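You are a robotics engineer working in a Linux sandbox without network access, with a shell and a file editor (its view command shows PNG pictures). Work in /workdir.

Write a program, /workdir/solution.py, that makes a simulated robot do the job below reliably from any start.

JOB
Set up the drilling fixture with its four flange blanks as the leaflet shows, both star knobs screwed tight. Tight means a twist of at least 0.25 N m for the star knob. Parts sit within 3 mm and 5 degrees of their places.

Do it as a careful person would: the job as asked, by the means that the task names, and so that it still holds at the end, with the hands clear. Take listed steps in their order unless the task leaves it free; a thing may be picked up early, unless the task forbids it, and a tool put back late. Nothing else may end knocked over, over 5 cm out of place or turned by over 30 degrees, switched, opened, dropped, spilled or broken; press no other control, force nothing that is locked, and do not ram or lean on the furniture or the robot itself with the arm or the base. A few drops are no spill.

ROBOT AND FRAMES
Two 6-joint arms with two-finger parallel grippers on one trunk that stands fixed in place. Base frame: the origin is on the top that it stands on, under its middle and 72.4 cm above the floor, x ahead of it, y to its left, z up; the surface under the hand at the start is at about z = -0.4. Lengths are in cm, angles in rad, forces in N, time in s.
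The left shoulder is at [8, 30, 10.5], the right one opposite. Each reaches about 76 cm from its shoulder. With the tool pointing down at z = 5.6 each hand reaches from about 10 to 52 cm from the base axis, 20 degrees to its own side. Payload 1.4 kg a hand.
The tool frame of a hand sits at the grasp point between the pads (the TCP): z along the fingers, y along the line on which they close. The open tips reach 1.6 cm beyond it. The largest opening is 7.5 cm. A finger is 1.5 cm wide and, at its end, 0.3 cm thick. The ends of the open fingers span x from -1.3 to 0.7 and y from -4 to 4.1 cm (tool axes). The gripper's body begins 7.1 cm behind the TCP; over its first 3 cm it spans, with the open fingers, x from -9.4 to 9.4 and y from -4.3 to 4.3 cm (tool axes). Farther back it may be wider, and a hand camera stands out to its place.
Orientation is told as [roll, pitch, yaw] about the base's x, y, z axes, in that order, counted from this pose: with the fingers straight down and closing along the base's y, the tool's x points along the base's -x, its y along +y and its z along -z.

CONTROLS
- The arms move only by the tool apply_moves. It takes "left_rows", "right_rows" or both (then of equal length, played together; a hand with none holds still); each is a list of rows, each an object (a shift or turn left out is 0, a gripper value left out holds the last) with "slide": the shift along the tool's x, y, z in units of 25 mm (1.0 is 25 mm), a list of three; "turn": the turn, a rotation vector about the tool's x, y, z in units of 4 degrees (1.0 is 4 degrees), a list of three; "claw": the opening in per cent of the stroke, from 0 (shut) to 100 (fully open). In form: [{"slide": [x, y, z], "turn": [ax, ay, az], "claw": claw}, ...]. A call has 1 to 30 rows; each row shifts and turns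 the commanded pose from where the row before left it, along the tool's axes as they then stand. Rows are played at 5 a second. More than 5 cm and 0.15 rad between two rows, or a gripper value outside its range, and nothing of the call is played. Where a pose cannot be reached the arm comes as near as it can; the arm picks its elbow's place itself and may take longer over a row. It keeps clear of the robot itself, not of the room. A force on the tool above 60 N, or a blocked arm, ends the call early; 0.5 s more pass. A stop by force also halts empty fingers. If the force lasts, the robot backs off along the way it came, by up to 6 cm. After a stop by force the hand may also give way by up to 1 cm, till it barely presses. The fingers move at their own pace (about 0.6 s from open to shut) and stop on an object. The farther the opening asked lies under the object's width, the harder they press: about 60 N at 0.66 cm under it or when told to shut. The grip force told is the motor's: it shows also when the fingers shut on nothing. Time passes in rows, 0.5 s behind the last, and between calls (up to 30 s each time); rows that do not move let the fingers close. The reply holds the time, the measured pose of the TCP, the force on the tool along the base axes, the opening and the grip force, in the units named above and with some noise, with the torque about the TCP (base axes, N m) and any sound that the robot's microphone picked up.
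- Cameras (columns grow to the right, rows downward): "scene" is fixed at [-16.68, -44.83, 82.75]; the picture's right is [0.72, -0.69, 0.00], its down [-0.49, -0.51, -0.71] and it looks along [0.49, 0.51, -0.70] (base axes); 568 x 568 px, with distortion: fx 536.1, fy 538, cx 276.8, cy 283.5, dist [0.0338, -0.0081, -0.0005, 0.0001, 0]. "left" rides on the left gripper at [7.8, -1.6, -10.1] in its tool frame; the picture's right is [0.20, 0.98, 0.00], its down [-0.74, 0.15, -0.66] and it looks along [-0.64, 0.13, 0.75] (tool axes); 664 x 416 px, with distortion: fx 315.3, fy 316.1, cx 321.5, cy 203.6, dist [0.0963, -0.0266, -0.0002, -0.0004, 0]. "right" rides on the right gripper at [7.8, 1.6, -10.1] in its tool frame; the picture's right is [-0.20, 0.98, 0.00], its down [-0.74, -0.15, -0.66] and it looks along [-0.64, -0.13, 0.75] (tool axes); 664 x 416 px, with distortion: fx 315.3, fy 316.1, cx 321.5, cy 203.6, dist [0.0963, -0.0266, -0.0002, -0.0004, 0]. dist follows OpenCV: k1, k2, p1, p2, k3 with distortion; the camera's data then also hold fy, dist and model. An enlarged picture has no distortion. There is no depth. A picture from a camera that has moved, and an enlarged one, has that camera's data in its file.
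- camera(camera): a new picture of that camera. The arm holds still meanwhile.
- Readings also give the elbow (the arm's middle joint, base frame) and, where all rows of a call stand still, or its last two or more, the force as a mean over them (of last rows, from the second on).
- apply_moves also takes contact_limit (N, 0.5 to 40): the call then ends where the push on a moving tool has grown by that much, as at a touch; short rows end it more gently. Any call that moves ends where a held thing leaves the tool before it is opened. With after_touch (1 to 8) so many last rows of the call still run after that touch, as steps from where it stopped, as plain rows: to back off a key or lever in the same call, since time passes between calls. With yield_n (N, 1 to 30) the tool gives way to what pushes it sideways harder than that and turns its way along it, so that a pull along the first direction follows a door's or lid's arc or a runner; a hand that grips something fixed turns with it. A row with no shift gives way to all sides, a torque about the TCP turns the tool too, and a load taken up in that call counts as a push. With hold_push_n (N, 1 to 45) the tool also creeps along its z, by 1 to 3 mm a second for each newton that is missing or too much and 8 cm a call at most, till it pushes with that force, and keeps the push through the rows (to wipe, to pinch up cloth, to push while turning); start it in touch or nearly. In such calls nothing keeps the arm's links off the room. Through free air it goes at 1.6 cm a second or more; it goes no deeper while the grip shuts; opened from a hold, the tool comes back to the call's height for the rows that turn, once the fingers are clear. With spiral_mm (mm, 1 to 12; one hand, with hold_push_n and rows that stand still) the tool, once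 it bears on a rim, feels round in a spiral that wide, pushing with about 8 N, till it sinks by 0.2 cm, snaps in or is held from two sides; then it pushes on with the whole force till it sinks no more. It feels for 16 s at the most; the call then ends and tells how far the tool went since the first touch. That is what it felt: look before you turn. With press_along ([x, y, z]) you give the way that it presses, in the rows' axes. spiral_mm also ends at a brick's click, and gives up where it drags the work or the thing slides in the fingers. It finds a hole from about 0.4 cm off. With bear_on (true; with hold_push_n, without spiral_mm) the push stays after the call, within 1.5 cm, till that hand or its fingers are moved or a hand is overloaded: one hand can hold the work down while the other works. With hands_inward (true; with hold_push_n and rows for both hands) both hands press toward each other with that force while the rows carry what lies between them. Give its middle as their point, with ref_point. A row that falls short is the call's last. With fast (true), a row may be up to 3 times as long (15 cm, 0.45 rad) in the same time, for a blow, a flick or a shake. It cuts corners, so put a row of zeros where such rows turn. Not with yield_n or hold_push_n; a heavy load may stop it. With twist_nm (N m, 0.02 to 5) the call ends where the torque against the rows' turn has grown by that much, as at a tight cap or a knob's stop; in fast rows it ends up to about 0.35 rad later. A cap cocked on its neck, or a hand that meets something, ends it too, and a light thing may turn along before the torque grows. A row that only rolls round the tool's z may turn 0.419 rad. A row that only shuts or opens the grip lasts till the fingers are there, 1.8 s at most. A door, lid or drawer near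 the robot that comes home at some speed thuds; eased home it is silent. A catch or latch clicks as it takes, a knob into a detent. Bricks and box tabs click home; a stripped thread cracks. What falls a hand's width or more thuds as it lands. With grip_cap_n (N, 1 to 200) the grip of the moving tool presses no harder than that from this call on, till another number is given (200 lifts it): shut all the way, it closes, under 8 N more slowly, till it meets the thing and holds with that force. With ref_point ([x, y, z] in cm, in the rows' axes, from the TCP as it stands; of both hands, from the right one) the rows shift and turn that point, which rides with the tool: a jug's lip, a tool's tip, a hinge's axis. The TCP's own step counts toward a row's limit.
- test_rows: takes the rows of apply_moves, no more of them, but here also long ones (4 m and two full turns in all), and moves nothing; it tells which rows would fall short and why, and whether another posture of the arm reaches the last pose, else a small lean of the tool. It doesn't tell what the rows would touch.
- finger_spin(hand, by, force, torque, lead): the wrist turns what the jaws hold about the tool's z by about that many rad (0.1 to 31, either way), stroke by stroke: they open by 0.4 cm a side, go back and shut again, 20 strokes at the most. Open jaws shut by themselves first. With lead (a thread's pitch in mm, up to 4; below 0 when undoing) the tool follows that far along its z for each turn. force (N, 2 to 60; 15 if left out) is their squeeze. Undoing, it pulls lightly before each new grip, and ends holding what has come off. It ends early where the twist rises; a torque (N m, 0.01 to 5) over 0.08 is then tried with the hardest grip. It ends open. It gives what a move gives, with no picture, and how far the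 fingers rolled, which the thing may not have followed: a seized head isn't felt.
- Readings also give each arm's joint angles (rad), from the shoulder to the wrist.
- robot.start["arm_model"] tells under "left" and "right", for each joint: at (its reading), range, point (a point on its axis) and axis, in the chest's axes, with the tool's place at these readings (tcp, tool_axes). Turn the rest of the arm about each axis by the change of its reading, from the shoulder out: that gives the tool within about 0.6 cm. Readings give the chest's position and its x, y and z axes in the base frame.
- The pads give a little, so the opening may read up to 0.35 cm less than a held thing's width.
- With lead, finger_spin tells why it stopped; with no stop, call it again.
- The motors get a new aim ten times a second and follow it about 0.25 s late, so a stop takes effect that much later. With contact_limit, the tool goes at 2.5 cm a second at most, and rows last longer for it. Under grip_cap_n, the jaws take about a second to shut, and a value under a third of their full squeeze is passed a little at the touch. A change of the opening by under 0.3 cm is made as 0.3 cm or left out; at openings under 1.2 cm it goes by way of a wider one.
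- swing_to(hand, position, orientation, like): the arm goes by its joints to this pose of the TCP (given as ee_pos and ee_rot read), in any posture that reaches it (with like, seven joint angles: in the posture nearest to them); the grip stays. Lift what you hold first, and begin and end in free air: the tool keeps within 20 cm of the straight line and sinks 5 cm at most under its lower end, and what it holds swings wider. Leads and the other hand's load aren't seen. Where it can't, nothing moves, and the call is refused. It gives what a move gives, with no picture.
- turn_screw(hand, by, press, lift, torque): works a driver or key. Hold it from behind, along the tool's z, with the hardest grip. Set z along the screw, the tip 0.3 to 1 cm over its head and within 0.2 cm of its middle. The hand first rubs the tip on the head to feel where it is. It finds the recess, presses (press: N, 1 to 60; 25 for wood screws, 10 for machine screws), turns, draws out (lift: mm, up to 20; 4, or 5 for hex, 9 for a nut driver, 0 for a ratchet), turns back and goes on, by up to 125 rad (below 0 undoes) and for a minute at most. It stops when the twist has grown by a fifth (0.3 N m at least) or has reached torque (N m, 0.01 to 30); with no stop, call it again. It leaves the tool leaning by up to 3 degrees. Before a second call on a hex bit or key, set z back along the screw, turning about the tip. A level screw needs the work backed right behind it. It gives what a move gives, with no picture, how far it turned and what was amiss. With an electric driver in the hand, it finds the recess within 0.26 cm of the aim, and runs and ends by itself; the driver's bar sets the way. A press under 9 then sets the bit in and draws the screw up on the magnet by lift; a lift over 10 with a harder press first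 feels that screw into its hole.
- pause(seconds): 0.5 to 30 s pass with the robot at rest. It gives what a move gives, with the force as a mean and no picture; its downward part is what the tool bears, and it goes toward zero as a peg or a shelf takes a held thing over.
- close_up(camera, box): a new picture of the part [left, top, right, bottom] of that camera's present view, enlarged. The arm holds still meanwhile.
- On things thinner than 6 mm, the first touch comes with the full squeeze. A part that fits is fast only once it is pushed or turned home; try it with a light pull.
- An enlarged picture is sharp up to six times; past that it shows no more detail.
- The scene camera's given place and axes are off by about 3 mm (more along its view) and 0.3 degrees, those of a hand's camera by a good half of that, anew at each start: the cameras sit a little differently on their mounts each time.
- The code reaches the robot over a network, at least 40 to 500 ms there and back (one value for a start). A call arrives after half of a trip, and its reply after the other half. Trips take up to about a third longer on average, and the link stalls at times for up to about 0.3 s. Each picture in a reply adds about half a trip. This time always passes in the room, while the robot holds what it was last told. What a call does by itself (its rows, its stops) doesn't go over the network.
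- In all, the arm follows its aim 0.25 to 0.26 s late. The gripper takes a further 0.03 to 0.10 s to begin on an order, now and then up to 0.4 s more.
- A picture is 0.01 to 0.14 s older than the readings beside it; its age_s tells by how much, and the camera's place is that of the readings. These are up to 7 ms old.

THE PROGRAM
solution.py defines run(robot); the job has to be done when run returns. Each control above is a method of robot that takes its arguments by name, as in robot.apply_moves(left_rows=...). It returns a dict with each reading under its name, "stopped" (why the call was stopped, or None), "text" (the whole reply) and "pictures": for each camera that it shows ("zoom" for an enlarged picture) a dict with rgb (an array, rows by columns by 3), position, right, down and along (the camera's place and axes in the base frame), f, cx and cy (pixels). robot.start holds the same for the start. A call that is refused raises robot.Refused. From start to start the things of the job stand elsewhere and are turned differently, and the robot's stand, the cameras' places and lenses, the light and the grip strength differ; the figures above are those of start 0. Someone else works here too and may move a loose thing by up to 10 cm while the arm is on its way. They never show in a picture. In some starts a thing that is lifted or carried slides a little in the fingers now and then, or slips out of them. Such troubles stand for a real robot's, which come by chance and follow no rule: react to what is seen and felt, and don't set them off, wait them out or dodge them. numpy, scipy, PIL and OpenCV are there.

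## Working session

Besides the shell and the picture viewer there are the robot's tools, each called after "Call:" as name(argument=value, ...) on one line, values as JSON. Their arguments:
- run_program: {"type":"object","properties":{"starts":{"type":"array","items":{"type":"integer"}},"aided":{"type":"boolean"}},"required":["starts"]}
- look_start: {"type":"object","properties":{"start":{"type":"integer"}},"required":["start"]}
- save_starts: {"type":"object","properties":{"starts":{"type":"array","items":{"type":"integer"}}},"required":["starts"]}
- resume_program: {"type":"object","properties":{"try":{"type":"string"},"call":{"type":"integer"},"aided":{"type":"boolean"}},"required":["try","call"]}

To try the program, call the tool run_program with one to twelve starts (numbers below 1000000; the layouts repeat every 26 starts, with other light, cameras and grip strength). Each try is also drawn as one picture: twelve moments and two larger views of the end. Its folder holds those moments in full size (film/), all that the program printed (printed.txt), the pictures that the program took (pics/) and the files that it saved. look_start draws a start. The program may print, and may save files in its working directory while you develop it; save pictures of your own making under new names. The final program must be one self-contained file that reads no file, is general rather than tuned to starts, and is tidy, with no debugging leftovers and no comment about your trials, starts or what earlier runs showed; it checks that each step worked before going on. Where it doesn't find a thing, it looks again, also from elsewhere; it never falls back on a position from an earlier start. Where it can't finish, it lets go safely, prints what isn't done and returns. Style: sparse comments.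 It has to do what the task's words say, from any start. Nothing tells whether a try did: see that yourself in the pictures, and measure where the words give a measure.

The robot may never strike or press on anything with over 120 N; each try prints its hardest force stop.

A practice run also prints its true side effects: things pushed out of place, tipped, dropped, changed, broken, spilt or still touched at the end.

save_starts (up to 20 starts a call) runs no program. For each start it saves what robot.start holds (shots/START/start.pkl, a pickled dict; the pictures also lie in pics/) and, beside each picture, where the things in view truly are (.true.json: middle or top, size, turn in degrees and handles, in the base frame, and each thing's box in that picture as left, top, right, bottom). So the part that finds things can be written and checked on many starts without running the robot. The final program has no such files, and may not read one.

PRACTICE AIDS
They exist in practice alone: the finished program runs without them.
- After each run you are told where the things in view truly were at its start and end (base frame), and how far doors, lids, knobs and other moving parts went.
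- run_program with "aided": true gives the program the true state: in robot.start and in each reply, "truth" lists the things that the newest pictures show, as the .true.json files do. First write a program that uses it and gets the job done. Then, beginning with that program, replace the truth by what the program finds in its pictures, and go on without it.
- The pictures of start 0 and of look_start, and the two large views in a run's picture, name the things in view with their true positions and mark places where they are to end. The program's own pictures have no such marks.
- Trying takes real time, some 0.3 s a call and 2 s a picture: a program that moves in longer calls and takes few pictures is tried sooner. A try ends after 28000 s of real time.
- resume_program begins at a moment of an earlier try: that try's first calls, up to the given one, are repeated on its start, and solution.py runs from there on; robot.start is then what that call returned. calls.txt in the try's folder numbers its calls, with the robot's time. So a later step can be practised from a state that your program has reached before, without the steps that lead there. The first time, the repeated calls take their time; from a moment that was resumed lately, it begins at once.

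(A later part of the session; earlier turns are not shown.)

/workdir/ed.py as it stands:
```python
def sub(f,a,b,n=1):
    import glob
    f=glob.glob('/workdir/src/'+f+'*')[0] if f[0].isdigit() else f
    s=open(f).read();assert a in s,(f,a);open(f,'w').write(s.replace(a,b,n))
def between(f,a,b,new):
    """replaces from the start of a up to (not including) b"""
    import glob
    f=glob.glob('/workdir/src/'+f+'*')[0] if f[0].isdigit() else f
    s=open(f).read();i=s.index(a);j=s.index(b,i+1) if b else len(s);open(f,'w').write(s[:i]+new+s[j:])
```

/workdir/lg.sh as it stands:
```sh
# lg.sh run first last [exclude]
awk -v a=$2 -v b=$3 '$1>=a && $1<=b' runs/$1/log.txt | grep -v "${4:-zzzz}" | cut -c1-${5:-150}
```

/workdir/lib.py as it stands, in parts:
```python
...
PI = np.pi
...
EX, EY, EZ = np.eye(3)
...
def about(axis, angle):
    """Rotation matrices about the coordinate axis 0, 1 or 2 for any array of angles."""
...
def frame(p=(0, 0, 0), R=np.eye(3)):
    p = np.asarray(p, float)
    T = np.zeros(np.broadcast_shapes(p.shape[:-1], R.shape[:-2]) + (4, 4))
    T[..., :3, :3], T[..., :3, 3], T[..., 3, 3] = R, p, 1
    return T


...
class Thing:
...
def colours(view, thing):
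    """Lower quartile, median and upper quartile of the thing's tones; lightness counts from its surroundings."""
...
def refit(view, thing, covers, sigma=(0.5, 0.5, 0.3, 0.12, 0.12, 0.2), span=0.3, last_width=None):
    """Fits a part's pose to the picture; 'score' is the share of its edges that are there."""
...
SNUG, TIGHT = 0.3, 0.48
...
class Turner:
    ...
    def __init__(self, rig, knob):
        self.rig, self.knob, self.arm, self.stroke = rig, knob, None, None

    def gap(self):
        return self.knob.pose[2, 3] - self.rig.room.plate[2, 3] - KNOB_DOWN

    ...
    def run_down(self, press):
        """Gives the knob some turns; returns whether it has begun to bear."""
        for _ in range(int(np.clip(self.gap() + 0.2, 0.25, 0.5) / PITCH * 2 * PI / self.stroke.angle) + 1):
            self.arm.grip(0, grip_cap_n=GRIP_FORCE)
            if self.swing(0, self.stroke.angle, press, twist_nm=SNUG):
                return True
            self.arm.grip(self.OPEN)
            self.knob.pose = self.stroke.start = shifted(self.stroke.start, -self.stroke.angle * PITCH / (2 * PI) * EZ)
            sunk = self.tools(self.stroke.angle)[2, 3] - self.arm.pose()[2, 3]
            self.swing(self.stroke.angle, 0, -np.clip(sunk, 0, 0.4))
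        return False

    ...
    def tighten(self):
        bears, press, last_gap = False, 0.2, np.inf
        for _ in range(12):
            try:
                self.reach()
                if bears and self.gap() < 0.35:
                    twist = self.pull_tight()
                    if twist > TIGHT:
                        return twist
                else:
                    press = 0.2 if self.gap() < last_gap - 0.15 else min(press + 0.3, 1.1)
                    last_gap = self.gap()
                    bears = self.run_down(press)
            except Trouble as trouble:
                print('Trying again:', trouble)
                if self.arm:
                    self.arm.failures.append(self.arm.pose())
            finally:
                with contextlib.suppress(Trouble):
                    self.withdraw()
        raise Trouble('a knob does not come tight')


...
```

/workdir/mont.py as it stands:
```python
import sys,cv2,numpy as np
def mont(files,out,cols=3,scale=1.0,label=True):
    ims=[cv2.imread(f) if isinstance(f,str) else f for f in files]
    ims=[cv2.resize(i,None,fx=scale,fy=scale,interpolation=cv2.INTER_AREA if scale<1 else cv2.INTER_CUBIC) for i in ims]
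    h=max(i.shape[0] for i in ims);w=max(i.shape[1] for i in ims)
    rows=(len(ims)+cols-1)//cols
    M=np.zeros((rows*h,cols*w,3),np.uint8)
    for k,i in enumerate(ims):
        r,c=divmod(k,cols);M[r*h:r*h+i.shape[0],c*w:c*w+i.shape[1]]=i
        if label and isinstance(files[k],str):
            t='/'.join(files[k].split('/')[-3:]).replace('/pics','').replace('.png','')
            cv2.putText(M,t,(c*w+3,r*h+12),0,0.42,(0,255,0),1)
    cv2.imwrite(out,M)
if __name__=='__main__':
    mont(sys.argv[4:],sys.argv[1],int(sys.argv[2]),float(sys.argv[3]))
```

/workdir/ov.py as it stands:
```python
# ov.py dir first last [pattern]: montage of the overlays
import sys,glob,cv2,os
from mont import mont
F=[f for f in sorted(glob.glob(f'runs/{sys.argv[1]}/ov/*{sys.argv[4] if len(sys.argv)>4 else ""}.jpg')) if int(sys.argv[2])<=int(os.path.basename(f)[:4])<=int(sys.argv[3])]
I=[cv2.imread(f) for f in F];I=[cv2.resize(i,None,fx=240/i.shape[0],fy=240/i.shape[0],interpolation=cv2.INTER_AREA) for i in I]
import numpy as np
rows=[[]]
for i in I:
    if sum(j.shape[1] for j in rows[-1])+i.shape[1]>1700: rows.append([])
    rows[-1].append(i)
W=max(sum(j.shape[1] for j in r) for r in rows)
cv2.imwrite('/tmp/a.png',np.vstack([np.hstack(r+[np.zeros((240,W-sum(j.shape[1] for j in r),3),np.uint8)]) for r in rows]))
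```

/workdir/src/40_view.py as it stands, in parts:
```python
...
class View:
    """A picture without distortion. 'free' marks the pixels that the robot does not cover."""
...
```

```bash
cd /workdir && python - <<'E'
from ed import *
sub('87',"""        self.rig, self.knob, self.arm, self.stroke = rig, knob, None, None
""","""        self.rig, self.knob, self.arm, self.stroke, self.snug = rig, knob, None, None, SNUG
""")
sub('87',"twist_nm=SNUG","twist_nm=self.snug")
sub('87',"""        bears, press, last_gap = False, 0.2, np.inf
        for _ in range(12):""","""        bears, press, last_gap = False, 0.2, np.inf
        for _ in range(25):""")
sub('87',"""                        return twist
                else:
                    press = 0.2 if self.gap() < last_gap - 0.15 else min(press + 0.3, 1.1)""","""                        return twist
                    bears, self.snug = twist > SNUG / 2, min(self.snug + 0.04, TIGHT)
                else:
                    press = 0.2 if self.gap() < max(last_gap - 0.15, 0.55) else min(press + 0.3, 1.1)""")
E
grep -h -B1 -A1 "torque grew" runs/030*/log.txt | grep -A1 STOP | grep swing | cut -c1-100; grep -h REACH runs/030*/log.txt | awk '{printf "%s/%s/%s ", $6,$8,$12}'; echo; ./lg.sh 030_start40 436 570 'plate|travel|note' 150;  ./lg.sh 030_start40 880 1020 'plate|travel|note' 150
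```

```text
663 1111s   swing 3.14 twist -0.31 3.98 [2.1, 0.4, 2.5] off -0.7 0.7 0.5 -0.7 -1.4 -4.2;
802 1454s   swing 1.57 twist -0.34 4.0 [-0.1, 0.1, -0.2] off -2.4 -1.2 0.7 -21.6 -0.8 -77.6;
1190 2606s   swing 3.14 twist -0.04 3.96 [-0.1, -0.6, -0.6] off -0.5 -0.5 0.5 -0.9 -0.7 -2.9;
1267 2836s   swing 3.14 twist -0.17 3.96 [0.9, 1.4, 1.1] off 0.5 -1.3 0.6 -1. -0.4 -3.6;
706 1219s   swing 3.14 twist -0.24 4.0 [0.8, 0.3, -0.5] off -3.9 -0.7 -3.7 0.4 0.1 -163.5;
810 1497s   swing 2.36 twist -0.33 4.0 [0.6, -0.1, 1.7] off -3.8 0.1 2.9 -33.1 -0.7 -121.6;
741 1377s   swing 2.36 twist -0.36 3.99 [0.7, 0.1, 1.6] off 0.1 -2.4 0.1 -4.4 -2. -29.9;
826 1638s   swing 3.14 twist -0.24 3.99 [1.2, 1.0, 1.7] off -5.2 -0.6 -3.1 1.2 0.2 -158.1;
764 1282s   swing 3.14 twist -0.00 3.97 [1.6, -0.1, 0.0] off -2.1 -1. -2.8 -1.1 -1.1 -2.1;
847 1528s   swing 3.14 twist -0.32 4.0 [1.0, 0.5, -0.3] off -6.4 -0.4 -6.9 -23. 0.4 -174.8;
680 1241s   swing 3.14 twist -0.16 4.0 [1.6, -0.4, 1.7] off -5. -0.9 -3. -18.7 -1. -142.4;
760 1492s   swing 3.14 twist 0.02 3.98 [-1.1, 0.6, 0.9] off -1.5 -0.1 -0. -0.3 0.2 -2. ;
717 1322s   swing 3.14 twist -0.10 3.99 [-0.1, 2.6, 1.3] off -3. 0.7 -1.7 -0.7 1.2 -169.8;
747 1417s   swing 3.14 twist 0.06 3.99 [0.5, -0.4, 2.0] off 1.9 0.3 0.9 -0.3 0.5 -2.9;
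830 1674s   swing 3.14 twist -0.48 4.03 [0.5, 3.5, 2.2] off -3.1 -0.2 2.1 0.4 2. -168.6;
835 1523s   swing 3.14 twist -0.06 3.98 [-0.1, 2.0, 0.8] off -5.7 -0.9 -0.7 -21.6 1.9 -173.3;
852 1567s   swing 3.14 twist -0.04 3.98 [1.2, 2.2, 3.2] off -7.3 -0.5 0.8 -21.9 0.1 -166.5;
756 1162s   swing 3.14 twist -0.31 4.0 [1.6, 1.7, 0.7] off -6.2 -0.9 0.2 0.7 -0.2 -159. ;
838 1410s   swing 3.14 twist -0.06 4.0 [0.7, 1.9, 0.0] off -3.5 0. -2.3 1.3 -0.5 -163.5;
733 1488s   swing 2.36 twist 0.05 3.94 [-1.8, -1.5, -0.5] off -4.6 0.5 1.4 -0. 0.5 -2.2;
814 1742s   swing 3.14 twist -0.13 4.0 [-0.2, 1.7, -0.2] off 3.6 -2.9 3.4 -2.5 0.1 -19. ;
7/180/0.92 7/180/0.34 7/180/-0.01 15/90/0.94 15/90/0.41 15/90/0.04 -0/180/0.86 -0/180/0.38 -0/180/-0.01 -0/180/0.92 -0/180/0.38 -0/180/0.00 -0/180/0.88 -0/180/0.37 -0/180/0.00 15/135/0.89 15/135/0.41 15/135/0.02 7/180/0.92 7/135/0.35 -0/135/0.07 7/180/0.90 -0/180/0.37 -0/180/-0.02 7/180/0.92 7/180/0.31 7/180/-0.00 7/180/0.96 7/180/0.36 7/180/0.00 7/180/0.89 7/180/0.36 7/180/-0.01 7/180/0.91 7/180/0.38 7/180/-0.01 -0/180/0.89 -0/180/0.40 -0/180/0.37 -0/180/0.00 7/180/0.94 -0/180/0.42 -0/180/0.01 7/180/0.90 7/180/0.38 7/180/0.40 -0/180/0.22 -0/180/0.18 -0/180/0.19 -0/180/0.17 -0/180/0.13 -0/180/0.13 -0/180/0.11 -0/180/0.07 -0/180/0.03 7/180/0.98 -0/180/0.39 7/180/0.05 -0/180/0.90 -0/180/0.41 -0/180/0.05 22/135/0.91 15/135/0.41 7/180/0.01 7/180/0.94 7/180/0.43 7/180/0.13 15/135/0.08 15/135/0.04 15/135/0.03 15/135/0.02 
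436 662s   spot clamp 0.85 0.93 moved -0.2 -0.27 -0. ; tilt 2 low 0.02
438 664s   spot clamp 0.82 0.95 moved -0.01 0.06 -0.08; tilt 3 low -0.07
441 669s   settle 0.2 -0.5 -0.4 -0.1 0.2 0.1;
443 673s STOP stopped in row 6 (right hand): the held thing left the tool; the commanded pose is now the measured one
443 673s PRINT Trying again: the right hand was held up (stopped in row 6 (right hand): the held thing left the tool; the commanded pose is now the me
446 677s   travel right lag -1. 6. -19. 12. 1. -1.;
447 677s   note 46. -44. 16.; ['clamp']
449 677s   note -11. -41. 151.; ['clamp']
450 677s   note -11. -41. 151.; ['clamp']
451 677s   note -11. -41. 151.; ['clamp']
452 677s   note -11. -41. 151.; ['clamp']
453 677s   note -11. -41. 151.; ['clamp']
454 677s   note -11. -41. 151.; ['clamp']
455 677s   note -11. -41. 151.; ['clamp']
456 677s   note -11. -41. 151.; ['clamp']
457 677s   note -11. -41. 151.; ['clamp']
458 677s   note -11. -41. 151.; ['clamp']
459 695s   travel right lag -13. -10. 17. -18. 22. 18.;
460 695s   note 27. -33. 26.; []
460 695s PICK clamp right 45.2 -53. 0.6; lean 38 w 2.2 price 43.6 -> -41.9 -12.2 -0.5;
461 701s   travel right lag 11. 23. -17. 7. -21. -14.;
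463 701s   note 49. -40. 9.; ['clamp']
463 701s   spot clamp 0.08 0.84 moved -0.36 -0.06 0.07; tilt 82 low -0.09
463 701s PRINT Trying again: the clamp is not where it was
465 701s   note -11. -41. 151.; ['clamp']
466 701s   note -11. -41. 151.; ['clamp']
467 701s   note -11. -41. 151.; ['clamp']
468 701s   note -11. -41. 151.; ['clamp']
469 701s   note -11. -41. 151.; ['clamp']
470 716s   travel right lag 9. -21. -30. 21. 12. -20.;
471 716s   note 52. -29. 18.; ['clamp']
472 724s   travel right lag 1. -5. 12. 13. -17. -3.;
473 724s   note 19. -20. 19.; ['clamp']
474 732s   travel right lag -9. 8. -19. -8. 14. 12.;
475 732s   note 20. -17. 26.; ['clamp']
476 738s   travel right lag -7. 14. -16. 5. 18. 10.;
477 738s   note 23. -25. 24.; []
477 738s PICK clamp right 44.7 -53. 0.5; lean -0 w 2.2 price 41.1 -> -34.3 -12.6 -0.5;
478 744s   travel right lag -5. 27. -30. -7. -17. 9.;
480 744s   note 42. -61. 16.; ['clamp']
480 744s   spot clamp 0.34 0.93 moved -0.19 0.09 0.01; tilt 86 low -0.05
480 744s PRINT Trying again: the clamp is not where it was
482 744s   note -11. -41. 151.; ['clamp']
483 744s   note -11. -41. 151.; ['clamp']
484 744s   note -11. -41. 151.; ['clamp']
485 744s   note -11. -41. 151.; ['clamp']
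486 744s   note -11. -41. 151.; ['clamp']
487 744s   note -11. -41. 151.; ['clamp']
488 758s   travel right lag -6. -22. 12. -14. 14. -16.;
489 758s   note 28. -52. 18.; ['clamp']
490 763s   travel right lag 18. -12. 15. 11. -16. -19.;
491 763s   note 13. -36. 20.; ['clamp']
492 772s   travel right lag -5. 17. -19. -15. 17. -18.;
493 772s   note 45. -45. 27.; ['clamp']
494 779s   travel right lag 2. 14. -18. 24. -15. 9.;
496 785s   travel left lag -0. 39. -59. 18. -12. 13.;
497 785s   note 22. -0. 23.; ['clamp']
498 795s   travel left lag 5. -17. -8. 4. 10. -14.;
499 802s   travel right lag 7. -8. 4. 9. 13. 8.;
500 802s   note 26. -49. 23.; ['clamp']
501 809s   travel right lag -7. 13. -12. -13. 14. -16.;
502 809s   note 19. -40. 21.; ['clamp']
503 818s   travel right lag 8. 19. 2. -8. -19. 9.;
504 818s   note 30. -36. 23.; ['clamp']
505 830s   travel right lag -6. -17. -10. 9. 20. -17.;
506 830s   note 18. -30. 24.; ['clamp']
507 837s   travel right lag 6. 12. 11. -8. 19. 19.;
508 837s   note 19. -31. 20.; ['clamp']
509 847s   travel right lag -1. 14. -25. 17. -12. -14.;
511 847s   note -11. -41. 151.; ['clamp']
512 847s   note -11. -41. 151.; []
512 847s PICK clamp right 45.2 -52.9 0.6; lean 38 w 2.2 price 50.0 -> -36.3 -12.1 -0.5;
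513 856s   travel right lag 2. 34. -3. -10. -22. -15.;
515 856s   note 48. -44. 10.; ['clamp']
515 856s   spot clamp 0.13 0.45 moved -0.38 0.09 -0.13; tilt 80 low -0.19
515 856s PRINT Trying again: the clamp is not where it was
517 856s   note -11. -41. 151.; ['clamp']
518 856s   note -11. -41. 151.; ['clamp']
519 856s   note -11. -41. 151.; ['clamp']
520 856s   note -11. -41. 151.; ['clamp']
521 856s   note -11. -41. 151.; ['clamp']
522 856s   note -11. -41. 151.; ['clamp']
523 856s   note -11. -41. 151.; ['clamp']
524 856s   note -11. -41. 151.; ['clamp']
525 856s   note -11. -41. 151.; ['clamp']
526 856s   note -11. -41. 151.; ['clamp']
527 876s   travel right lag 2. -6. 7. 14. 20. 22.;
528 876s   note 17. -28. 23.; ['clamp']
529 885s   travel right lag -6. -7. 10. 6. -14. 10.;
530 885s   note 15. -45. 24.; ['clamp']
531 892s   travel right lag -10. -3. 16. -19. 20. -15.;
532 892s   note 10. -37. 20.; ['clamp']
533 900s   travel right lag -3. 11. -15. -17. -11. 11.;
534 900s   note 18. -47. 18.; ['clamp']
535 910s   travel right lag 6. 9. 8. 19. -17. -13.;
536 910s   note 12. -17. 18.; ['clamp']
537 918s   travel right lag -10. -6. 14. -15. 24. -14.;
538 918s   note 25. -28. 25.; ['clamp']
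539 926s   travel right lag 10. 10. -25. 17. -16. 15.;
540 926s   note 11. -24. 18.; ['clamp']
541 934s   travel right lag -3. -2. -32. 19. 11. 10.;
542 934s   note 10. -31. 22.; ['clamp']
543 943s   travel right lag -13. 10. -21. 11. 18. -12.;
544 943s   note 37. -19. 27.; ['clamp']
545 951s   travel right lag -4. 13. -14. -10. -11. 6.;
547 951s   note -11. -41. 151.; ['clamp']
548 951s   note -11. -41. 151.; ['clamp']
549 951s   note -11. -41. 151.; ['clamp']
550 951s   note -11. -41. 151.; ['clamp']
551 951s   note -11. -41. 151.; ['clamp']
552 951s   note -11. -41. 151.; ['clamp']
553 951s   note -11. -41. 151.; ['clamp']
554 951s   note -11. -41. 151.; ['clamp']
555 951s   note -11. -41. 151.; ['clamp']
556 951s   note -11. -41. 151.; ['clamp']
557 951s   note -11. -41. 151.; ['clamp']
558 951s   note -11. -41. 151.; ['clamp']
559 951s   note -11. -41. 151.; ['clamp']
560 978s   travel right lag 16. -22. 16. 2. 23. -23.;
561 978s   note 33. -38. 29.; ['clamp']
562 986s   travel right lag 13. -14. 16. -14. -17. -16.;
563 986s   note 33. -19. 19.; []
563 986s PICK clamp right 45.1 -52.9 0.6; lean -0 w 2.2 price 64.8 -> -36.6 -10.7 -0.5;
564 992s   travel right lag 1. 10. -2. 4. 15. 13.;
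566 992s   note 48. -46. 16.; ['clamp']
566 992s   spot clamp 0.07 0.88 moved -0.17 -0.05 0.01; tilt 85 low 0.02
566 992s PRINT Trying again: the clamp is not where it was
568 992s   note -11. -41. 151.; ['clamp']
569 992s   note -11. -41. 151.; ['clamp']
570 992s   note -11. -41. 151.; ['clamp']
880 1933s   travel left lag 7. -22. 9. -11. 13. 11.;
881 1937s   travel right lag 4. 13. 5. -5. 13. -15.;
882 1937s   spot clamp 0.55 0.97 moved -0.52 0.13 0.15; tilt 87 low 0.14
882 1937s PICK clamp right 44.6 -52.7 0.8; lean 7 w 2.2 price 51.6 -> -34.6 -11.9 -0.5;
883 1945s   travel right lag 5. 15. 10. -7. -11. 10.;
885 1945s   note 42. -57. 15.; ['clamp']
885 1945s   spot clamp 0.37 0.58 moved 0.14 0.07 -0.23; tilt 82 low -0.03
885 1945s PRINT Trying again: the clamp is not where it was
887 1945s   note -11. -41. 151.; ['clamp']
888 1945s   note -11. -41. 151.; ['clamp']
889 1945s   note -11. -41. 151.; ['clamp']
890 1945s   note -11. -41. 151.; ['clamp']
891 1945s   note -11. -41. 151.; ['clamp']
892 1945s   note -11. -41. 151.; ['clamp']
893 1945s   note -11. -41. 151.; ['clamp']
894 1960s   travel right lag -7. -30. 19. 12. 16. -21.;
895 1960s   note 19. -47. 20.; ['clamp']
896 1968s   travel right lag 17. -11. 7. -2. -19. -23.;
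897 1968s   note 16. -36. 22.; ['clamp']
898 1976s   travel right lag -5. -13. -24. 22. 7. 10.;
899 1976s   note 14. -41. 24.; ['clamp']
900 1983s   travel right lag -10. 5. -23. 19. 17. 11.;
901 1983s   note 14. -51. 21.; ['clamp']
902 1992s   travel right lag 21. -9. 8. -3. -26. -27.;
903 1992s   note 8. -38. 20.; ['clamp']
904 1997s   travel right lag -9. -1. 16. -10. 15. -11.;
905 1997s   note 11. -36. 18.; ['clamp']
906 2006s   travel right lag 8. 11. -20. 17. -10. 9.;
907 2006s   note 25. -52. 18.; ['clamp']
908 2012s   travel right lag -2. -17. 14. -8. 16. 4.;
909 2012s   note 23. -52. 19.; ['clamp']
910 2020s   travel right lag 15. -12. 14. -8. -21. -21.;
911 2020s   note 11. -39. 20.; ['clamp']
912 2030s   travel right lag -4. 8. -13. 9. -13. -14.;
914 2030s   note -11. -41. 151.; ['clamp']
915 2030s   note -11. -41. 151.; ['clamp']
916 2030s   note -11. -41. 151.; ['clamp']
917 2030s   note -11. -41. 151.; ['clamp']
918 2030s   note -11. -41. 151.; ['clamp']
919 2030s   note -11. -41. 151.; ['clamp']
920 2030s   note -11. -41. 151.; ['clamp']
921 2030s   note -11. -41. 151.; ['clamp']
922 2030s   note -11. -41. 151.; ['clamp']
923 2030s   note -11. -41. 151.; ['clamp']
924 2030s   note -11. -41. 151.; ['clamp']
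925 2030s   note -11. -41. 151.; ['clamp']
926 2030s   note -11. -41. 151.; ['clamp']
927 2058s   travel right lag 14. -16. 12. -7. 14. 13.;
928 2058s   note 15. -46. 20.; ['clamp']
929 2067s   travel right lag 8. -8. 15. 10. -16. -15.;
930 2067s   note 13. -33. 22.; ['clamp']
931 2076s   travel right lag -6. -6. 14. -12. -17. 16.;
932 2076s   note 12. -40. 22.; ['clamp']
933 2083s   travel right lag -0. 2. -22. 18. 9. -21.;
934 2083s   note 13. -38. 18.; ['clamp']
935 2090s   travel right lag 18. -9. 15. -8. -24. 5.;
936 2090s   note 12. -40. 19.; ['clamp']
937 2097s   travel right lag -6. -8. -27. 22. 9. -17.;
938 2097s   note 8. -38. 20.; ['clamp']
939 2105s   travel right lag 20. -7. 12. -5. -26. 5.;
940 2105s   note 9. -40. 17.; ['clamp']
941 2114s   travel right lag 7. -10. 15. -6. -20. -21.;
942 2114s   note 19. -19. 23.; ['clamp']
943 2121s   travel right lag -11. 3. -20. 3. 12. 12.;
944 2121s   note 14. -23. 25.; ['clamp']
944 2121s PICK clamp right 45.1 -52.9 0.6; lean -15 w 2.2 price 57.4 -> -37.5 -17.9 -0.5;
945 2128s   travel right lag 1. 15. -17. -6. 12. -20.;
946 2128s   spot clamp 0.73 0.85 moved -0.64 0.04 0.1 ; tilt 91 low 0.15
946 2128s PICK clamp right 44.5 -52.8 0.7; lean -7 w 2.2 price 52.8 -> -34.8 -11.7 -0.5;
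947 2136s   travel right lag 2. 18. 8. 4. -14. 15.;
948 2136s   spot clamp 0.58 0.94 moved 0.09 0.05 -0.1 ; tilt 86 low 0.05
950 2138s   spot clamp 0.68 0.95 moved -0.07 -0.01 0.02; tilt 90 low 0.07
953 2143s   settle 0. 0.7 -0.9 0.1 0.5 0.1;
956 2147s   held 0.68 0.47 change 0.3 0.1 -0.4 0.4 -0.9 -0.2; vs plan -0.2 0.1 1.1; open 1.3
957 2152s   travel right lag -10. 21. -23. 33. -48. 0.;
958 2152s   held 0.70 0.47 change 0.1 -0. -0.1 0.3 0.2 0.2; vs plan -0.1 0.1 1. ; open 1.3
963 2160s   spot clamp 0.46 0.76 moved 0.06 0.14 -0.94; tilt 5 low -0.30
963 2160s PICK clamp right 20. 6.3 0.2; lean 7 w 2.6 price 0.5 -> -7. 0. 3.6;
964 2164s   travel right lag 1. 19. 1. 2. 13. 10.;
965 2164s   spot clamp 0.80 0.88 moved -0.26 0. 0.59; tilt 37 low 0.28
965 2164s PICK clamp right 19.8 6.3 0.7; lean 22 w 2.6 price 12.9 -> -7. 0. 3.6;
966 2167s   travel right lag 1. 22. -6. 10. 21. 7.;
967 2167s   spot clamp 0.86 0.82 moved -0.06 -0.04 0.19; tilt 36 low 0.48
969 2169s   spot clamp 0.61 0.96 moved -0.06 0.2 -0.03; tilt 33 low 0.37
973 2176s   settle -0.8 -0.2 -1.5 0. -0.1 0.4;
976 2180s   held 0.80 0.68 change 0.7 1. -0.1 -3.5 0.3 1.8; vs plan 0.3 1. 1.2; open 2.6
977 2184s   travel right lag -5. -27. 7. -16. -29. -16.;
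978 2184s   held 0.62 0.69 change 0.5 -0.8 0.3 2.8 -0.1 -1.1; vs plan 0.8 0.1 1.5; open 2.6
979 2184s     plate 0.69 212 corr 0.9 0.9 0.1; off 5. -0.4 -8.3 3.2 -1.7 -0.4;
982 2187s     plate 0.70 204 corr -0.4 -0.9 0.2; off 4.8 2. -1.4 0.4 -1.3 -0.2;
983 2187s   held 0.63 0.69 change 0. -0.1 -0. 0.4 0.1 -0.1; vs plan 0.8 0. 1.5; open 2.6
985 2189s     plate 0.70 200 corr 0.7 -0.4 -0.1; off 2.2 1. -4. 0.2 -0.1 -0.2;
987 2191s     plate 0.70 196 corr -0.4 -0.2 -0.1; off 0.7 -0.3 -4.3 -0.1 0.1 0.5;
989 2193s     plate 0.71 196 corr -0.1 0.3 0.1; off 0.6 -0.3 -4.2 0.1 0.1 0.4;
991 2195s     plate 0.71 197 corr -0. 0.1 -0.1; off 0. 0. -4.4 0.2 0.1 -0.1;
992 2197s   lowered 0.94 1.4 0.7 7.2 1.3 -2.6 -0. ; F [-0.9, -0.3, -1.3]
995 2202s     plate 0.68 222 corr -0.2 0.4 0.1; off -0. -0.9 37.6 0. -0.1 -0.1;
996 2202s   held 0.58 0.61 change -0. 0. -0.1 0. -0.1 0. ; vs plan 0.8 0. 1.4; open 2.6
996 2202s   SEATED clamp 0. -0.9 -0.2 0. 0. -0. ; F [-0.6, 0.0, -0.8]
999 2207s     plate 0.70 228 corr -0.1 -0.7 -0.3;
1000 2207s   DONE clamp 0.80 0.68 -0.3 0.6 0.6 -1.3 0.2 0. ;
1000 2207s PICK washer right 33.1 -41.2 3. ; lean 38 w 2.5 price 9.1 -> -7. 0. 4.9;
1001 2211s   travel right lag 6. 21. -9. 9. 16. 7.;
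1003 2211s   note 26. -47. 17.; []
1003 2211s   spot washer 0.05 1.00 moved -0.07 -0.37 -0.02; tilt 36 low 2.77
1003 2211s PRINT Trying again: the washer is not where it was
1003 2211s PICK washer right 21.3 -17.7 0.8; lean 82 w 2.5 price 30.8 -> -30.4 -6.9 -0.5;
1004 2229s   travel right lag 2. 10. 16. -5. -3. 2.;
1006 2229s   note 23. -22. 17.; []
1006 2229s   spot washer 0.15 0.36 moved 0.06 -0.18 -0.01; tilt 100 low 0.28
1006 2229s PRINT Trying again: the washer is not where it was
1006 2229s PICK washer right 37. -18.8 1.5; lean 30 w 2.5 price 4.6 -> -7. 0. 4.9;
1007 2236s   travel right lag -3. 23. -16. 5. 8. -14.;
1009 2236s   note 31. -13. 16.; []
1009 2236s   spot washer 0.10 0.89 moved -0.01 0.03 0.09; tilt 33 low 1.36
1009 2236s PRINT Trying again: the washer is not where it was
1009 2236s PICK washer right 19.7 -41.1 0.5; lean 82 w 2.5 price 32.9 -> -33.9 -11. -0.5;
1010 2248s   travel right lag -1. -21. 12. -2. 19. -17.;
1012 2248s   note 25. -38. 16.; []
1012 2248s   spot washer 0.03 0.25 moved 0.05 -0.15 0.01; tilt 91 low 0.06
1012 2248s PRINT Trying again: the washer is not where it was
1012 2248s PICK washer right 42.5 -15.2 -0.4; lean 7 w 2.5 price 3.0 -> -7. 0. 4.9;
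1013 2257s   travel right lag 5. 24. -13. -6. -14. 12.;
1014 2257s   spot washer 0.56 1.00 moved -0.24 0.19 0.31; tilt 3 low 0.22
1016 2259s   spot washer 0.57 1.00 moved -0.02 -0. 0.01; tilt 3 low 0.23
1019 2264s   settle 0.4 -0.3 0.9 -0.2 0.2 -0. ;
```

```bash
cd /workdir && cat lg.sh; python ov.py 030_start40 460 1013 spot; cat src/70_spot.py
```

```text
# lg.sh run first last [exclude]
awk -v a=$2 -v b=$3 '$1>=a && $1<=b' runs/$1/log.txt | grep -v "${4:-zzzz}" | cut -c1-${5:-150}


# ---------------------------------------------------------------- finding the parts

RESTING_TILTS = {'pin': (0, 25, 51, 90, 128, 180), 'ball': (0, 96), 'puck': (0, 90, 180), 'spring': (0, 90),
                 'flange': (0, 25, 90, 132, 180), 'washer': (0, 30, 90), 'knob': (0, 48, 90, 180),
                 'clamp': (0, 39, 90, 180)}
DIRECTIONS = 12


def coarse_scale(kind):
    return 5 if kind == 'clamp' else 9


@functools.lru_cache(None)
def templates(kind, elevation, distance):
    """A part's edges in all its resting poses, seen from the south: column, row and direction of each point."""
    solid, turns, cells, sizes = SOLIDS[kind], [], [], []
    R = about(0, -PI / 2 - elevation * DEG)
    view = View(np.zeros((201, 201, 1), np.uint8), coarse_scale(kind) * distance, (100, 100), frame(-distance * R[:, 2], R))
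    for tilt in RESTING_TILTS[kind]:
        headings = range(0, 360, {'clamp': 6, 'ball': 8, 'pin': 10}.get(kind, 15))
        if tilt in (0, 180):
            headings = {'clamp': range(0, 180, 6), 'knob': range(0, 45, 9)}.get(kind, [0])
        for heading in headings:
            turn = about(2, heading * DEG) @ about(0, tilt * DEG)
            _, uv, across = outline(view, solid, frame(-turn @ solid.middle, turn))
            direction = np.round(np.arctan2(across[:, 1], across[:, 0]) / PI * DIRECTIONS) % DIRECTIONS
            turns.append(turn)
            cells.append(np.c_[np.round(uv - 100), direction][np.linspace(0, len(uv) - 1, 64).astype(int)])
            sizes.append(len(uv) * solid.spacing)
    return np.array(turns), np.array(cells, np.int32), np.array(sizes)


def edge_layers(crop):
    """At half the crop's size: how clearly an edge of each direction passes each pixel."""
    strength = norm(crop.slopes(), axis=2)
    clear = strength / (1 + 0.5 * strength + 0.5 * cv2.dilate(strength, np.ones((3, 3), np.uint8)))
    a = 2 * PI * np.arange(DIRECTIONS) / DIRECTIONS
    layers = np.maximum(crop.slopes() @ np.float32([np.cos(a), np.sin(a)]) / (strength[..., None] + 1e-6), 0) ** 2
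    layers = cv2.dilate(layers * clear[..., None], np.ones((3, 3), np.uint8))
    layers = cv2.GaussianBlur(layers, (0, 0), 1.3)[::2, ::2]
    return layers - 0.5 * cv2.GaussianBlur(layers, (0, 0), 4)


def guesses(crop, layers, kind, reach):
    """The resting poses of a part that match the middle of the crop best, with their merits."""
    scale = coarse_scale(kind)
    sight, distance = crop.pose[:3, 2], crop.f / scale / 2
    turns, cells, sizes = templates(kind, 7 * round(np.arcsin(-sight[2]) / DEG / 7), 18 if distance < 30 else 70)
    way = np.arange(-int(reach * scale), int(reach * scale) + 1)
    spots = np.array([(u, v) for u in way for v in way[u % 2::2]]) + crop.centre.astype(int) // 2
    stride = np.array([DIRECTIONS, DIRECTIONS * layers.shape[1], 1], np.int32)
    scores = np.array([layers.take((spots @ stride[:2])[:, None] + c @ stride, mode='clip').mean(1) for c in cells])
    merits = (scores.max(1) - 0.12 + 0.04 * (turns[:, 2, 2] > 0.99)) * sizes ** 0.5
    bearing = about(2, np.arctan2(crop.pose[1, 0], crop.pose[0, 0]))
    found = []
    for k in np.argsort(-merits)[:16]:
        R = bearing @ turns[k]
        if scores[k].max() > 0.2 and all(angle_between(R[:, 2], pose[:3, 2]) > 0.4 for _, _, pose in found):
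            middle = crop.pose[:3, 3] + distance * crop.rays(2 * spots[scores[k].argmax()])
            found.append((merits[k], kind, frame(middle - R @ SOLIDS[kind].middle, R)))
    return found[:6 if kind == 'pin' else 3]


def grounded(room, solid, pose, eye):
    """The poses along the line of sight in which the solid rests on the table, a board or the fixture."""
    middle = apply(pose, solid.middle)
    ray = (middle - eye) / (middle - eye)[2]
    lowest = apply(pose, solid.hull)[:, 2].min()
    tops = [thing.blocks()[0] for thing in room.furniture if thing.kind in ('plate', 'board')]

    def depth(top, level):
        return top.distance(np.r_[(middle + ray * (level - lowest))[:2], top.pose[2, 3]])

    levels = [top.pose[2, 3] + top.half[2] for top in tops]
    levels = [level for top, level in zip(tops, levels) if depth(top, level) < -0.2]
    if not levels or all(depth(top, room.level) > 0 for top in tops):
        levels.append(room.level)
    for level in room.plate[2, 3] + np.array([1, 2, 3.2, 4.5, 6]):
        if room.gap_to_fitted(apply(pose, solid.hull) + ray * (level - lowest) - 0.5 * EZ) < 0.4:
            levels.append(level)
    return [shifted(pose, ray * (level - lowest)) for level in levels]


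def swayed(solid, pose, x):
    """The pose shifted, and turned about the solid's middle, along the base's axes."""
    R = rot(x[3:6]) @ pose[:3, :3]
    return frame(apply(pose, solid.middle) + x[:3] - R @ solid.middle, R)


def colours(view, thing):
    """Lower quartile, median and upper quartile of the thing's tones; lightness counts from its surroundings."""
    middle = apply(inverse(view.pose), thing.centre())
    way = np.linspace(-1.4, 1.4, 27) * thing.solid.reach
    uv = view.pixels(middle + np.array(list(itertools.product(way, way, [0]))))
    uv = uv[view.shows(uv)]
    back = inverse(thing.pose)
    behind = view.pose[:3, 3] + view.rays(uv) * (middle[2] + 2 * thing.solid.reach)
    own = thing.solid.hides(apply(back, behind), apply(back, view.pose[:3, 3]))
    if own.all() or not own.any():
        return np.zeros((3, 3))
    tones = sample(view.tones(1.0), uv)
    return np.percentile(tones[own] - [np.percentile(tones[~own, 0], 70), 0, 0], [20, 50, 80], axis=0).T


def looks_like(view, thing):
    light, red, yellow = colours(view, thing)
    grey = -0.25 < yellow[0] < 0.27 and -0.17 < red[0] < 0.24
    return {'pin': grey and light[0] < -0.12, 'puck': yellow[2] > 0.5 and 0.1 < red[2] < 0.7,
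            'spring': yellow[0] > 0.6 and red[1] < 0.6, 'knob': red[0] > 0.27 and red[1] > 0.75 * yellow[1],
            'clamp': yellow[1] < -0.14 and red[0] < -0.05, 'washer': grey and light[1] > -0.75,
            'ball': grey and light[1] > -1, 'flange': grey and light[1] > -0.9}[thing.kind]


def refit(view, thing, covers, sigma=(0.5, 0.5, 0.3, 0.12, 0.12, 0.2), span=0.3, last_width=None):
    """Fits a part's pose to the picture; 'score' is the share of its edges that are there."""
    solid, pose = thing.solid, thing.pose
    scale = view.f / norm(thing.centre() - view.pose[:3, 3])
    fit = fit_edges(lambda x: staged(view, view.pose, [Thing(thing.kind, swayed(solid, pose, x))], covers),
                    sigma, span * scale, last_width=last_width or max(0.9, 0.045 * scale))
    found = Thing(thing.kind, swayed(solid, pose, fit.x))
    found.score, found.eye = fit.weakest, view.pose[:3, 3]
    found.shown = fit.count / max(len(solid.edges(apply(inverse(found.pose), view.pose[:3, 3]))[0]), 1)
    evidence = fit.weakest - 0.25 + 0.05 * (found.pose[2, 2] > 0.95)
    facing = abs(found.pose[:3, 2] @ unit(found.eye - found.centre()))
    if facing < 0.3 and thing.kind in ('washer', 'clamp') or facing > 0.93 and thing.kind == 'ball':
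        evidence *= 0.4
    found.merit = evidence * (fit.count * solid.spacing) ** 0.5
    found.quality = evidence * min(found.shown, 1) ** 2
    return found


def identify(room, view, point, kinds, reach=1.7):
    """The part that the picture shows near the point, if any."""
    crop = view.facing(point, reach + 3.3, 18)
    layers = edge_layers(crop)
    found = [(*guess, crop) for kind in kinds if kind != 'clamp' for guess in guesses(crop, layers, kind, reach)]
    if 'clamp' in kinds and (len(kinds) == 1 or np.percentile(crop.tones(1.0)[60:-60, 60:-60, 2], 15) < -0.12):
        crop = view.facing(point, 13, 10)
        found += [(*guess, crop) for guess in guesses(crop, edge_layers(crop), 'clamp', 6.5)]
    found = [guess for guess in found if guess[0] > 1.7 or looks_like(guess[3], Thing(*guess[1:3]))]
    found.sort(key=lambda guess: -guess[0])
    scale = np.clip(view.f / norm(point - view.pose[:3, 3]), 12, 24)
    best = None
    for merit, kind, guess, _ in found[:8]:
        if merit < 0.55 * found[0][0]:
            break
        for pose in grounded(room, SOLIDS[kind], guess, view.pose[:3, 3]):
            near = view.facing(Thing(kind, pose).centre(), 1.4 * SOLIDS[kind].reach, scale)
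            thing = refit(near, Thing(kind, pose), room.near(Thing(kind, pose)))
            if ((best is None or thing.merit > best.merit) and room.has_room_for(thing) and
                    (thing.score > 0.68 or looks_like(near, thing))):
                best = thing
    if best:
        best.quality *= min(1, view.f / norm(point - view.pose[:3, 3]) / 12)
    return best


def notable_points(room, view):
    """Places on the table where edges of many directions meet."""
    scale = view.f / norm(view.on_level(np.array(view.free.shape[::-1]) * [0.5, 0.4], room.level) - view.pose[:3, 3])
    field = view.edge_field(0.7)
    found = np.zeros((0, 3))
    for blur in (0.9 * max(scale, 6), 0.55 * max(scale, 6)):
        variety = cv2.GaussianBlur(norm(field, axis=2), (0, 0), blur) - norm(cv2.GaussianBlur(field, (0, 0), blur), axis=2)
        variety -= np.median(variety[view.free > 0]) if view.free.any() else 0
        peaks = np.argwhere((variety == cv2.dilate(variety, np.ones((5, 5)))) & (variety > 0.8 / max(blur, 9)))
        for peak in peaks[np.argsort(-variety[tuple(peaks.T)])]:
            point = view.on_level(peak[::-1], room.level + 1.5)
            if (norm(found - point, axis=1) > 1.8).all():
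                found = np.vstack([found, point])
    sharp = view.f / norm(found - view.pose[:3, 3], axis=1) > 5
    return found[sharp & room.is_open(found)]


def in_line(view, thing, point, margin):
    """Whether the point lies before or behind the thing."""
    hull = cv2.convexHull(np.float32(view.project(apply(thing.pose, thing.solid.hull))))
    inward = cv2.pointPolygonTest(hull, tuple(view.project(point)), True)
    return inward > -margin * view.f / norm(point - view.pose[:3, 3])


def unexplained(room, view):
    """A copy of the view without the edges of the fixture and its fitted parts."""
    things = fixture(room.plate) + room.fitted
    scale = view.f / norm(room.plate[:3, 3] + 2 * EZ - view.pose[:3, 3])
    fit = fit_edges(lambda x: staged(view, nudged(view.pose, x), things), [0.2] * 3 + [0.008] * 3, 0.25 * scale,
                    last_width=max(0.07 * scale, 1))
    view = View(view.rgb, view.f, view.centre, view.pose, view.free.copy())
    back = view.pose @ inverse(nudged(view.pose, fit.x))
    for _, _, solid, pose, others in staged(view, view.pose, [Thing(t.kind, back @ t.pose, t.solid) for t in things]):
        _, uv, across = outline(view, solid, pose, others)
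        for middle, along in zip(uv, across[:, ::-1] * [1, -1] * solid.spacing * scale / 2):
            cv2.polylines(view.free, [np.int32(np.round([middle - along, middle + along]))], False, 0, int(0.22 * scale) + 1)
    return view


def fixture_points(room, view, kind):
    """Places all over the fixture at which a part may have come to rest."""
    columns, rows = (4, 2) if kind == 'clamp' else (8, 5)
    spots = list(itertools.product(*((np.arange(n) / n + 0.5 / n - 0.5) * side for n, side in zip((columns, rows), PLATE_SIZE))))
    points = []
    for column_ in apply(room.plate, [[(x, y, z) for z in (6, 4.3, 2.8, 0.8)] for x, y in spots + STUDS]):
        points += [point + 0.7 * EZ for point in column_[:-1] if room.gap_to_fitted(point) < 1][:1] + [column_[-1]]
    points = np.array(points)
    inside = (abs(view.project(points) / view.free.shape[::-1] - 0.5) < 0.5).all(1)
    return points[inside & (apply(inverse(view.pose), points)[:, 2] > 8)]


def search(room, view, points, kinds, known, least):
    """The parts that the picture shows near the points, besides the known ones."""
    found, kept = [], []
    for point in points:
        if not any(in_line(view, thing, point, 0.6) for thing in known):
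            thing = identify(room, view, point, kinds)
            if thing and thing.score > least and thing.shown > 0.3:
                found.append(thing)
    for thing in sorted(found, key=lambda t: -t.merit):
        if not any(in_line(view, other, thing.centre(), 0.1) for other in [*known, *kept]):
            kept.append(thing)
    return kept
```

View /tmp/a.png

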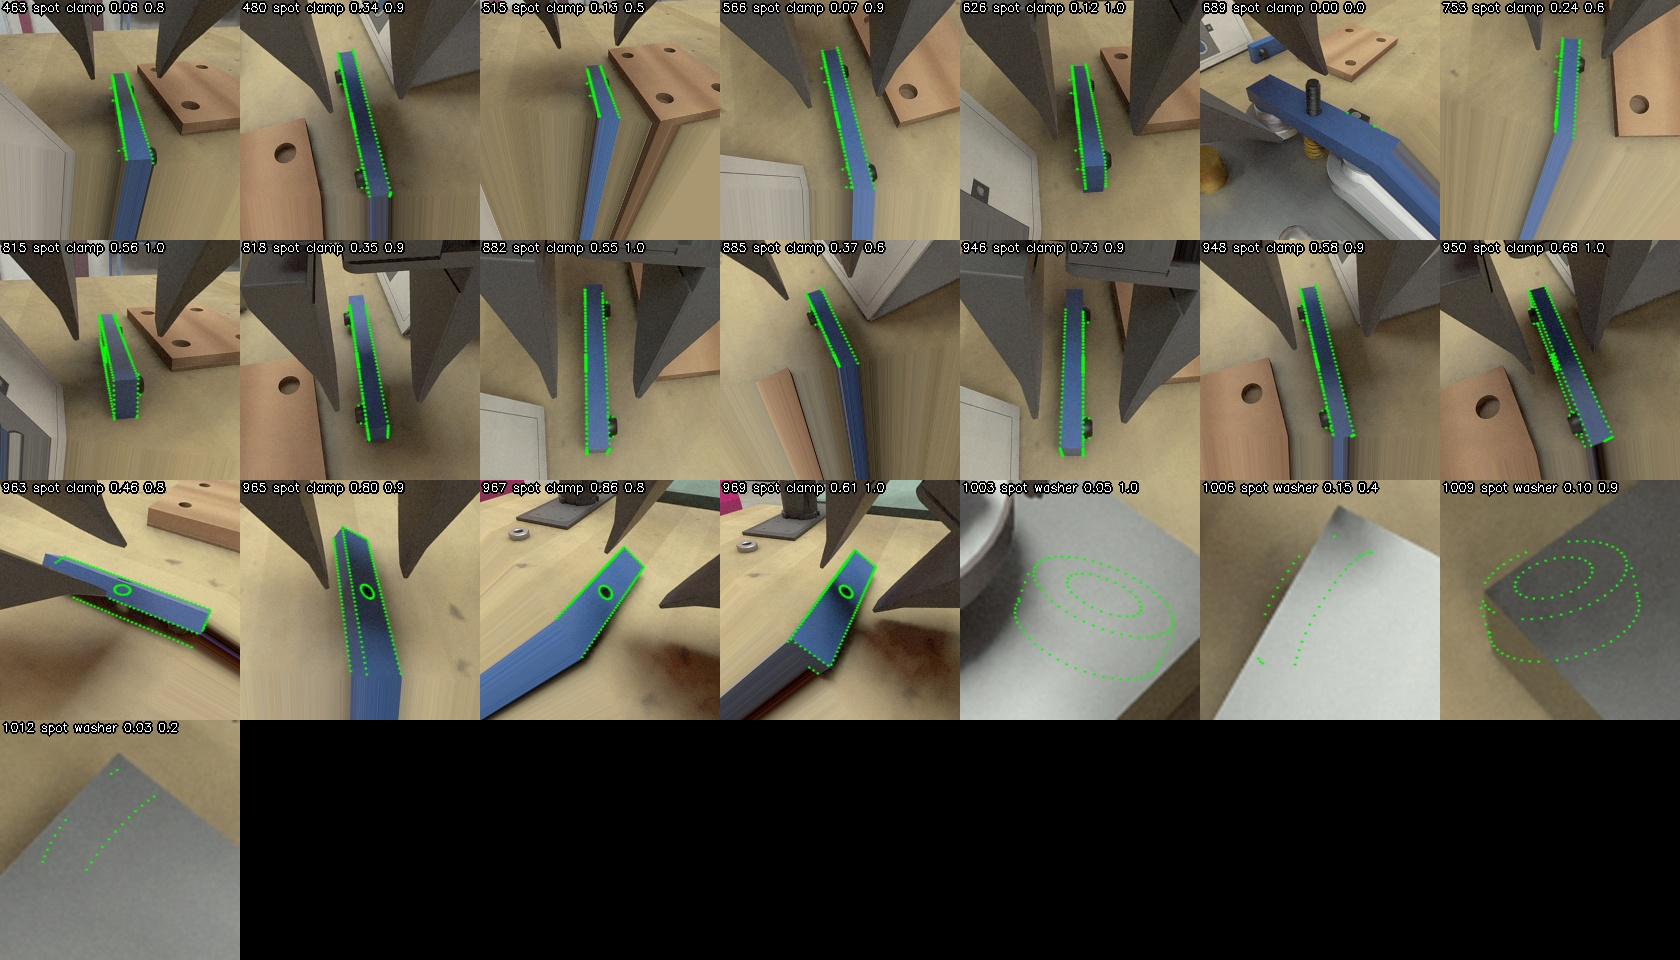

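```bash
cd /workdir && sed -i 's/grep -v "/grep -v -E "/' lg.sh && sed -n '/^def fit_edges/,$p' src/40_view.py && cat > t_cl.py <<'E'
from dev import *
F=[e for e in pickle.load(open('runs/030_start40/fits.pkl','rb')) if e['kind']=='clamp' and e['tag']=='spot' and 460<e['n']<951]
for e in F:
    v=View(cv2.imdecode(e['png'],1),e['f'],e['c'],e['vpose'],cv2.imdecode(e['free'],0));out=[]
    for fl in (np.eye(4),frame(2.5*EZ,about(0,PI))):
        out.append(' '.join('%.2f'%refit(v,Thing('clamp',e['pose']@fl@frame(x*EX)),[]).score for x in(0,-.8,.8)))
    print(e['n'],*out,colours(v,Thing('clamp',e['pose']))[2].round(2),sep=' | ')
E
python t_cl.py
```

```text
def fit_edges(scene, sigma, span, start=None, last_width=1.0):
    """Finds the values x that lay the edges of scene(x) on those in its pictures.

    scene(x) lists (view, camera pose, solid, its pose, what may hide it); sigma holds the
    expected size of each value, span the expected error in pixels.
    """
    sigma = np.asarray(sigma, float)
    x = np.zeros(len(sigma)) if start is None else np.array(start, float)
    prior = np.diag(sigma ** -2.0)
    widths = [last_width] * 2
    while widths[0] < span:
        widths.insert(0, widths[0] * 1.7)
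    for width in widths:
        varied = [scene(x + 1e-4 * e) for e in np.eye(len(x))]
        rows = []
        for k, (view, camera, solid, pose, others) in enumerate(scene(x)):
            back = view.pose @ inverse(camera)
            points, uv, normals = outline(view, solid, back @ pose, [(s, back @ at) for s, at in others])
            moved = [view.pixels(apply(inverse(v[k][1]) @ v[k][3], points)) - uv for v in varied]
            rows.append(((np.array(moved) * normals).sum(2).T / 1e-4, normals,
                         *edges_across(view, uv, normals, 2.5 * width + 1)))
        J, normals, offsets, clear = (np.vstack(column) for column in zip(*rows))
        if len(J) < 8:
            return Fit(x, np.diag(sigma ** 2), np.zeros(len(J)), normals)
        step, each = np.zeros(len(x)), np.arange(len(J))
        for _ in range(4):
            weights = clear * np.exp(-0.5 * ((offsets - (J @ step)[:, None]) / width) ** 2)
            best = weights.argmax(1)
            weight = weights[each, best]
            weighted = J.T * weight / (1.5 * width) ** 2
            information = weighted @ J + prior
            step = np.linalg.solve(information, weighted @ offsets[each, best] - prior @ x)
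        x = x + step
    return Fit(x, np.linalg.inv(information), weight, normals)
463 | 0.10 0.10 0.11 | 0.30 0.21 0.30 | [-0.62 -0.5  -0.17]
480 | 0.36 0.22 0.20 | 0.10 0.07 0.11 | [-0.56 -0.51 -0.42]
515 | 0.13 0.09 0.12 | 0.27 0.10 0.13 | [-0.59 -0.52 -0.32]
566 | 0.08 0.08 0.11 | 0.25 0.13 0.23 | [-0.68 -0.6  -0.55]
626 | 0.14 0.11 0.13 | 0.36 0.36 0.18 | [-0.58 -0.45 -0.3 ]
689 | 0.19 0.11 0.09 | 0.19 0.12 0.09 | [-0.65 -0.62 -0.53]
753 | 0.23 0.15 0.20 | 0.41 0.31 0.31 | [-0.65 -0.59 -0.55]
815 | 0.56 0.55 0.56 | 0.19 0.09 0.19 | [-0.34 -0.3  -0.17]
818 | 0.34 0.35 0.20 | 0.08 0.09 0.08 | [-0.52 -0.49 -0.41]
882 | 0.60 0.62 0.28 | 0.37 0.32 0.24 | [-0.66 -0.59 -0.48]
885 | 0.37 0.28 0.31 | 0.33 0.27 0.34 | [-0.6  -0.54 -0.51]
946 | 0.73 0.70 0.36 | 0.45 0.47 0.33 | [-0.67 -0.63 -0.46]
948 | 0.58 0.22 0.17 | 0.45 0.16 0.15 | [-0.57 -0.47 -0.42]
950 | 0.68 0.37 0.37 | 0.55 0.43 0.34 | [-0.5  -0.44 -0.29]
```

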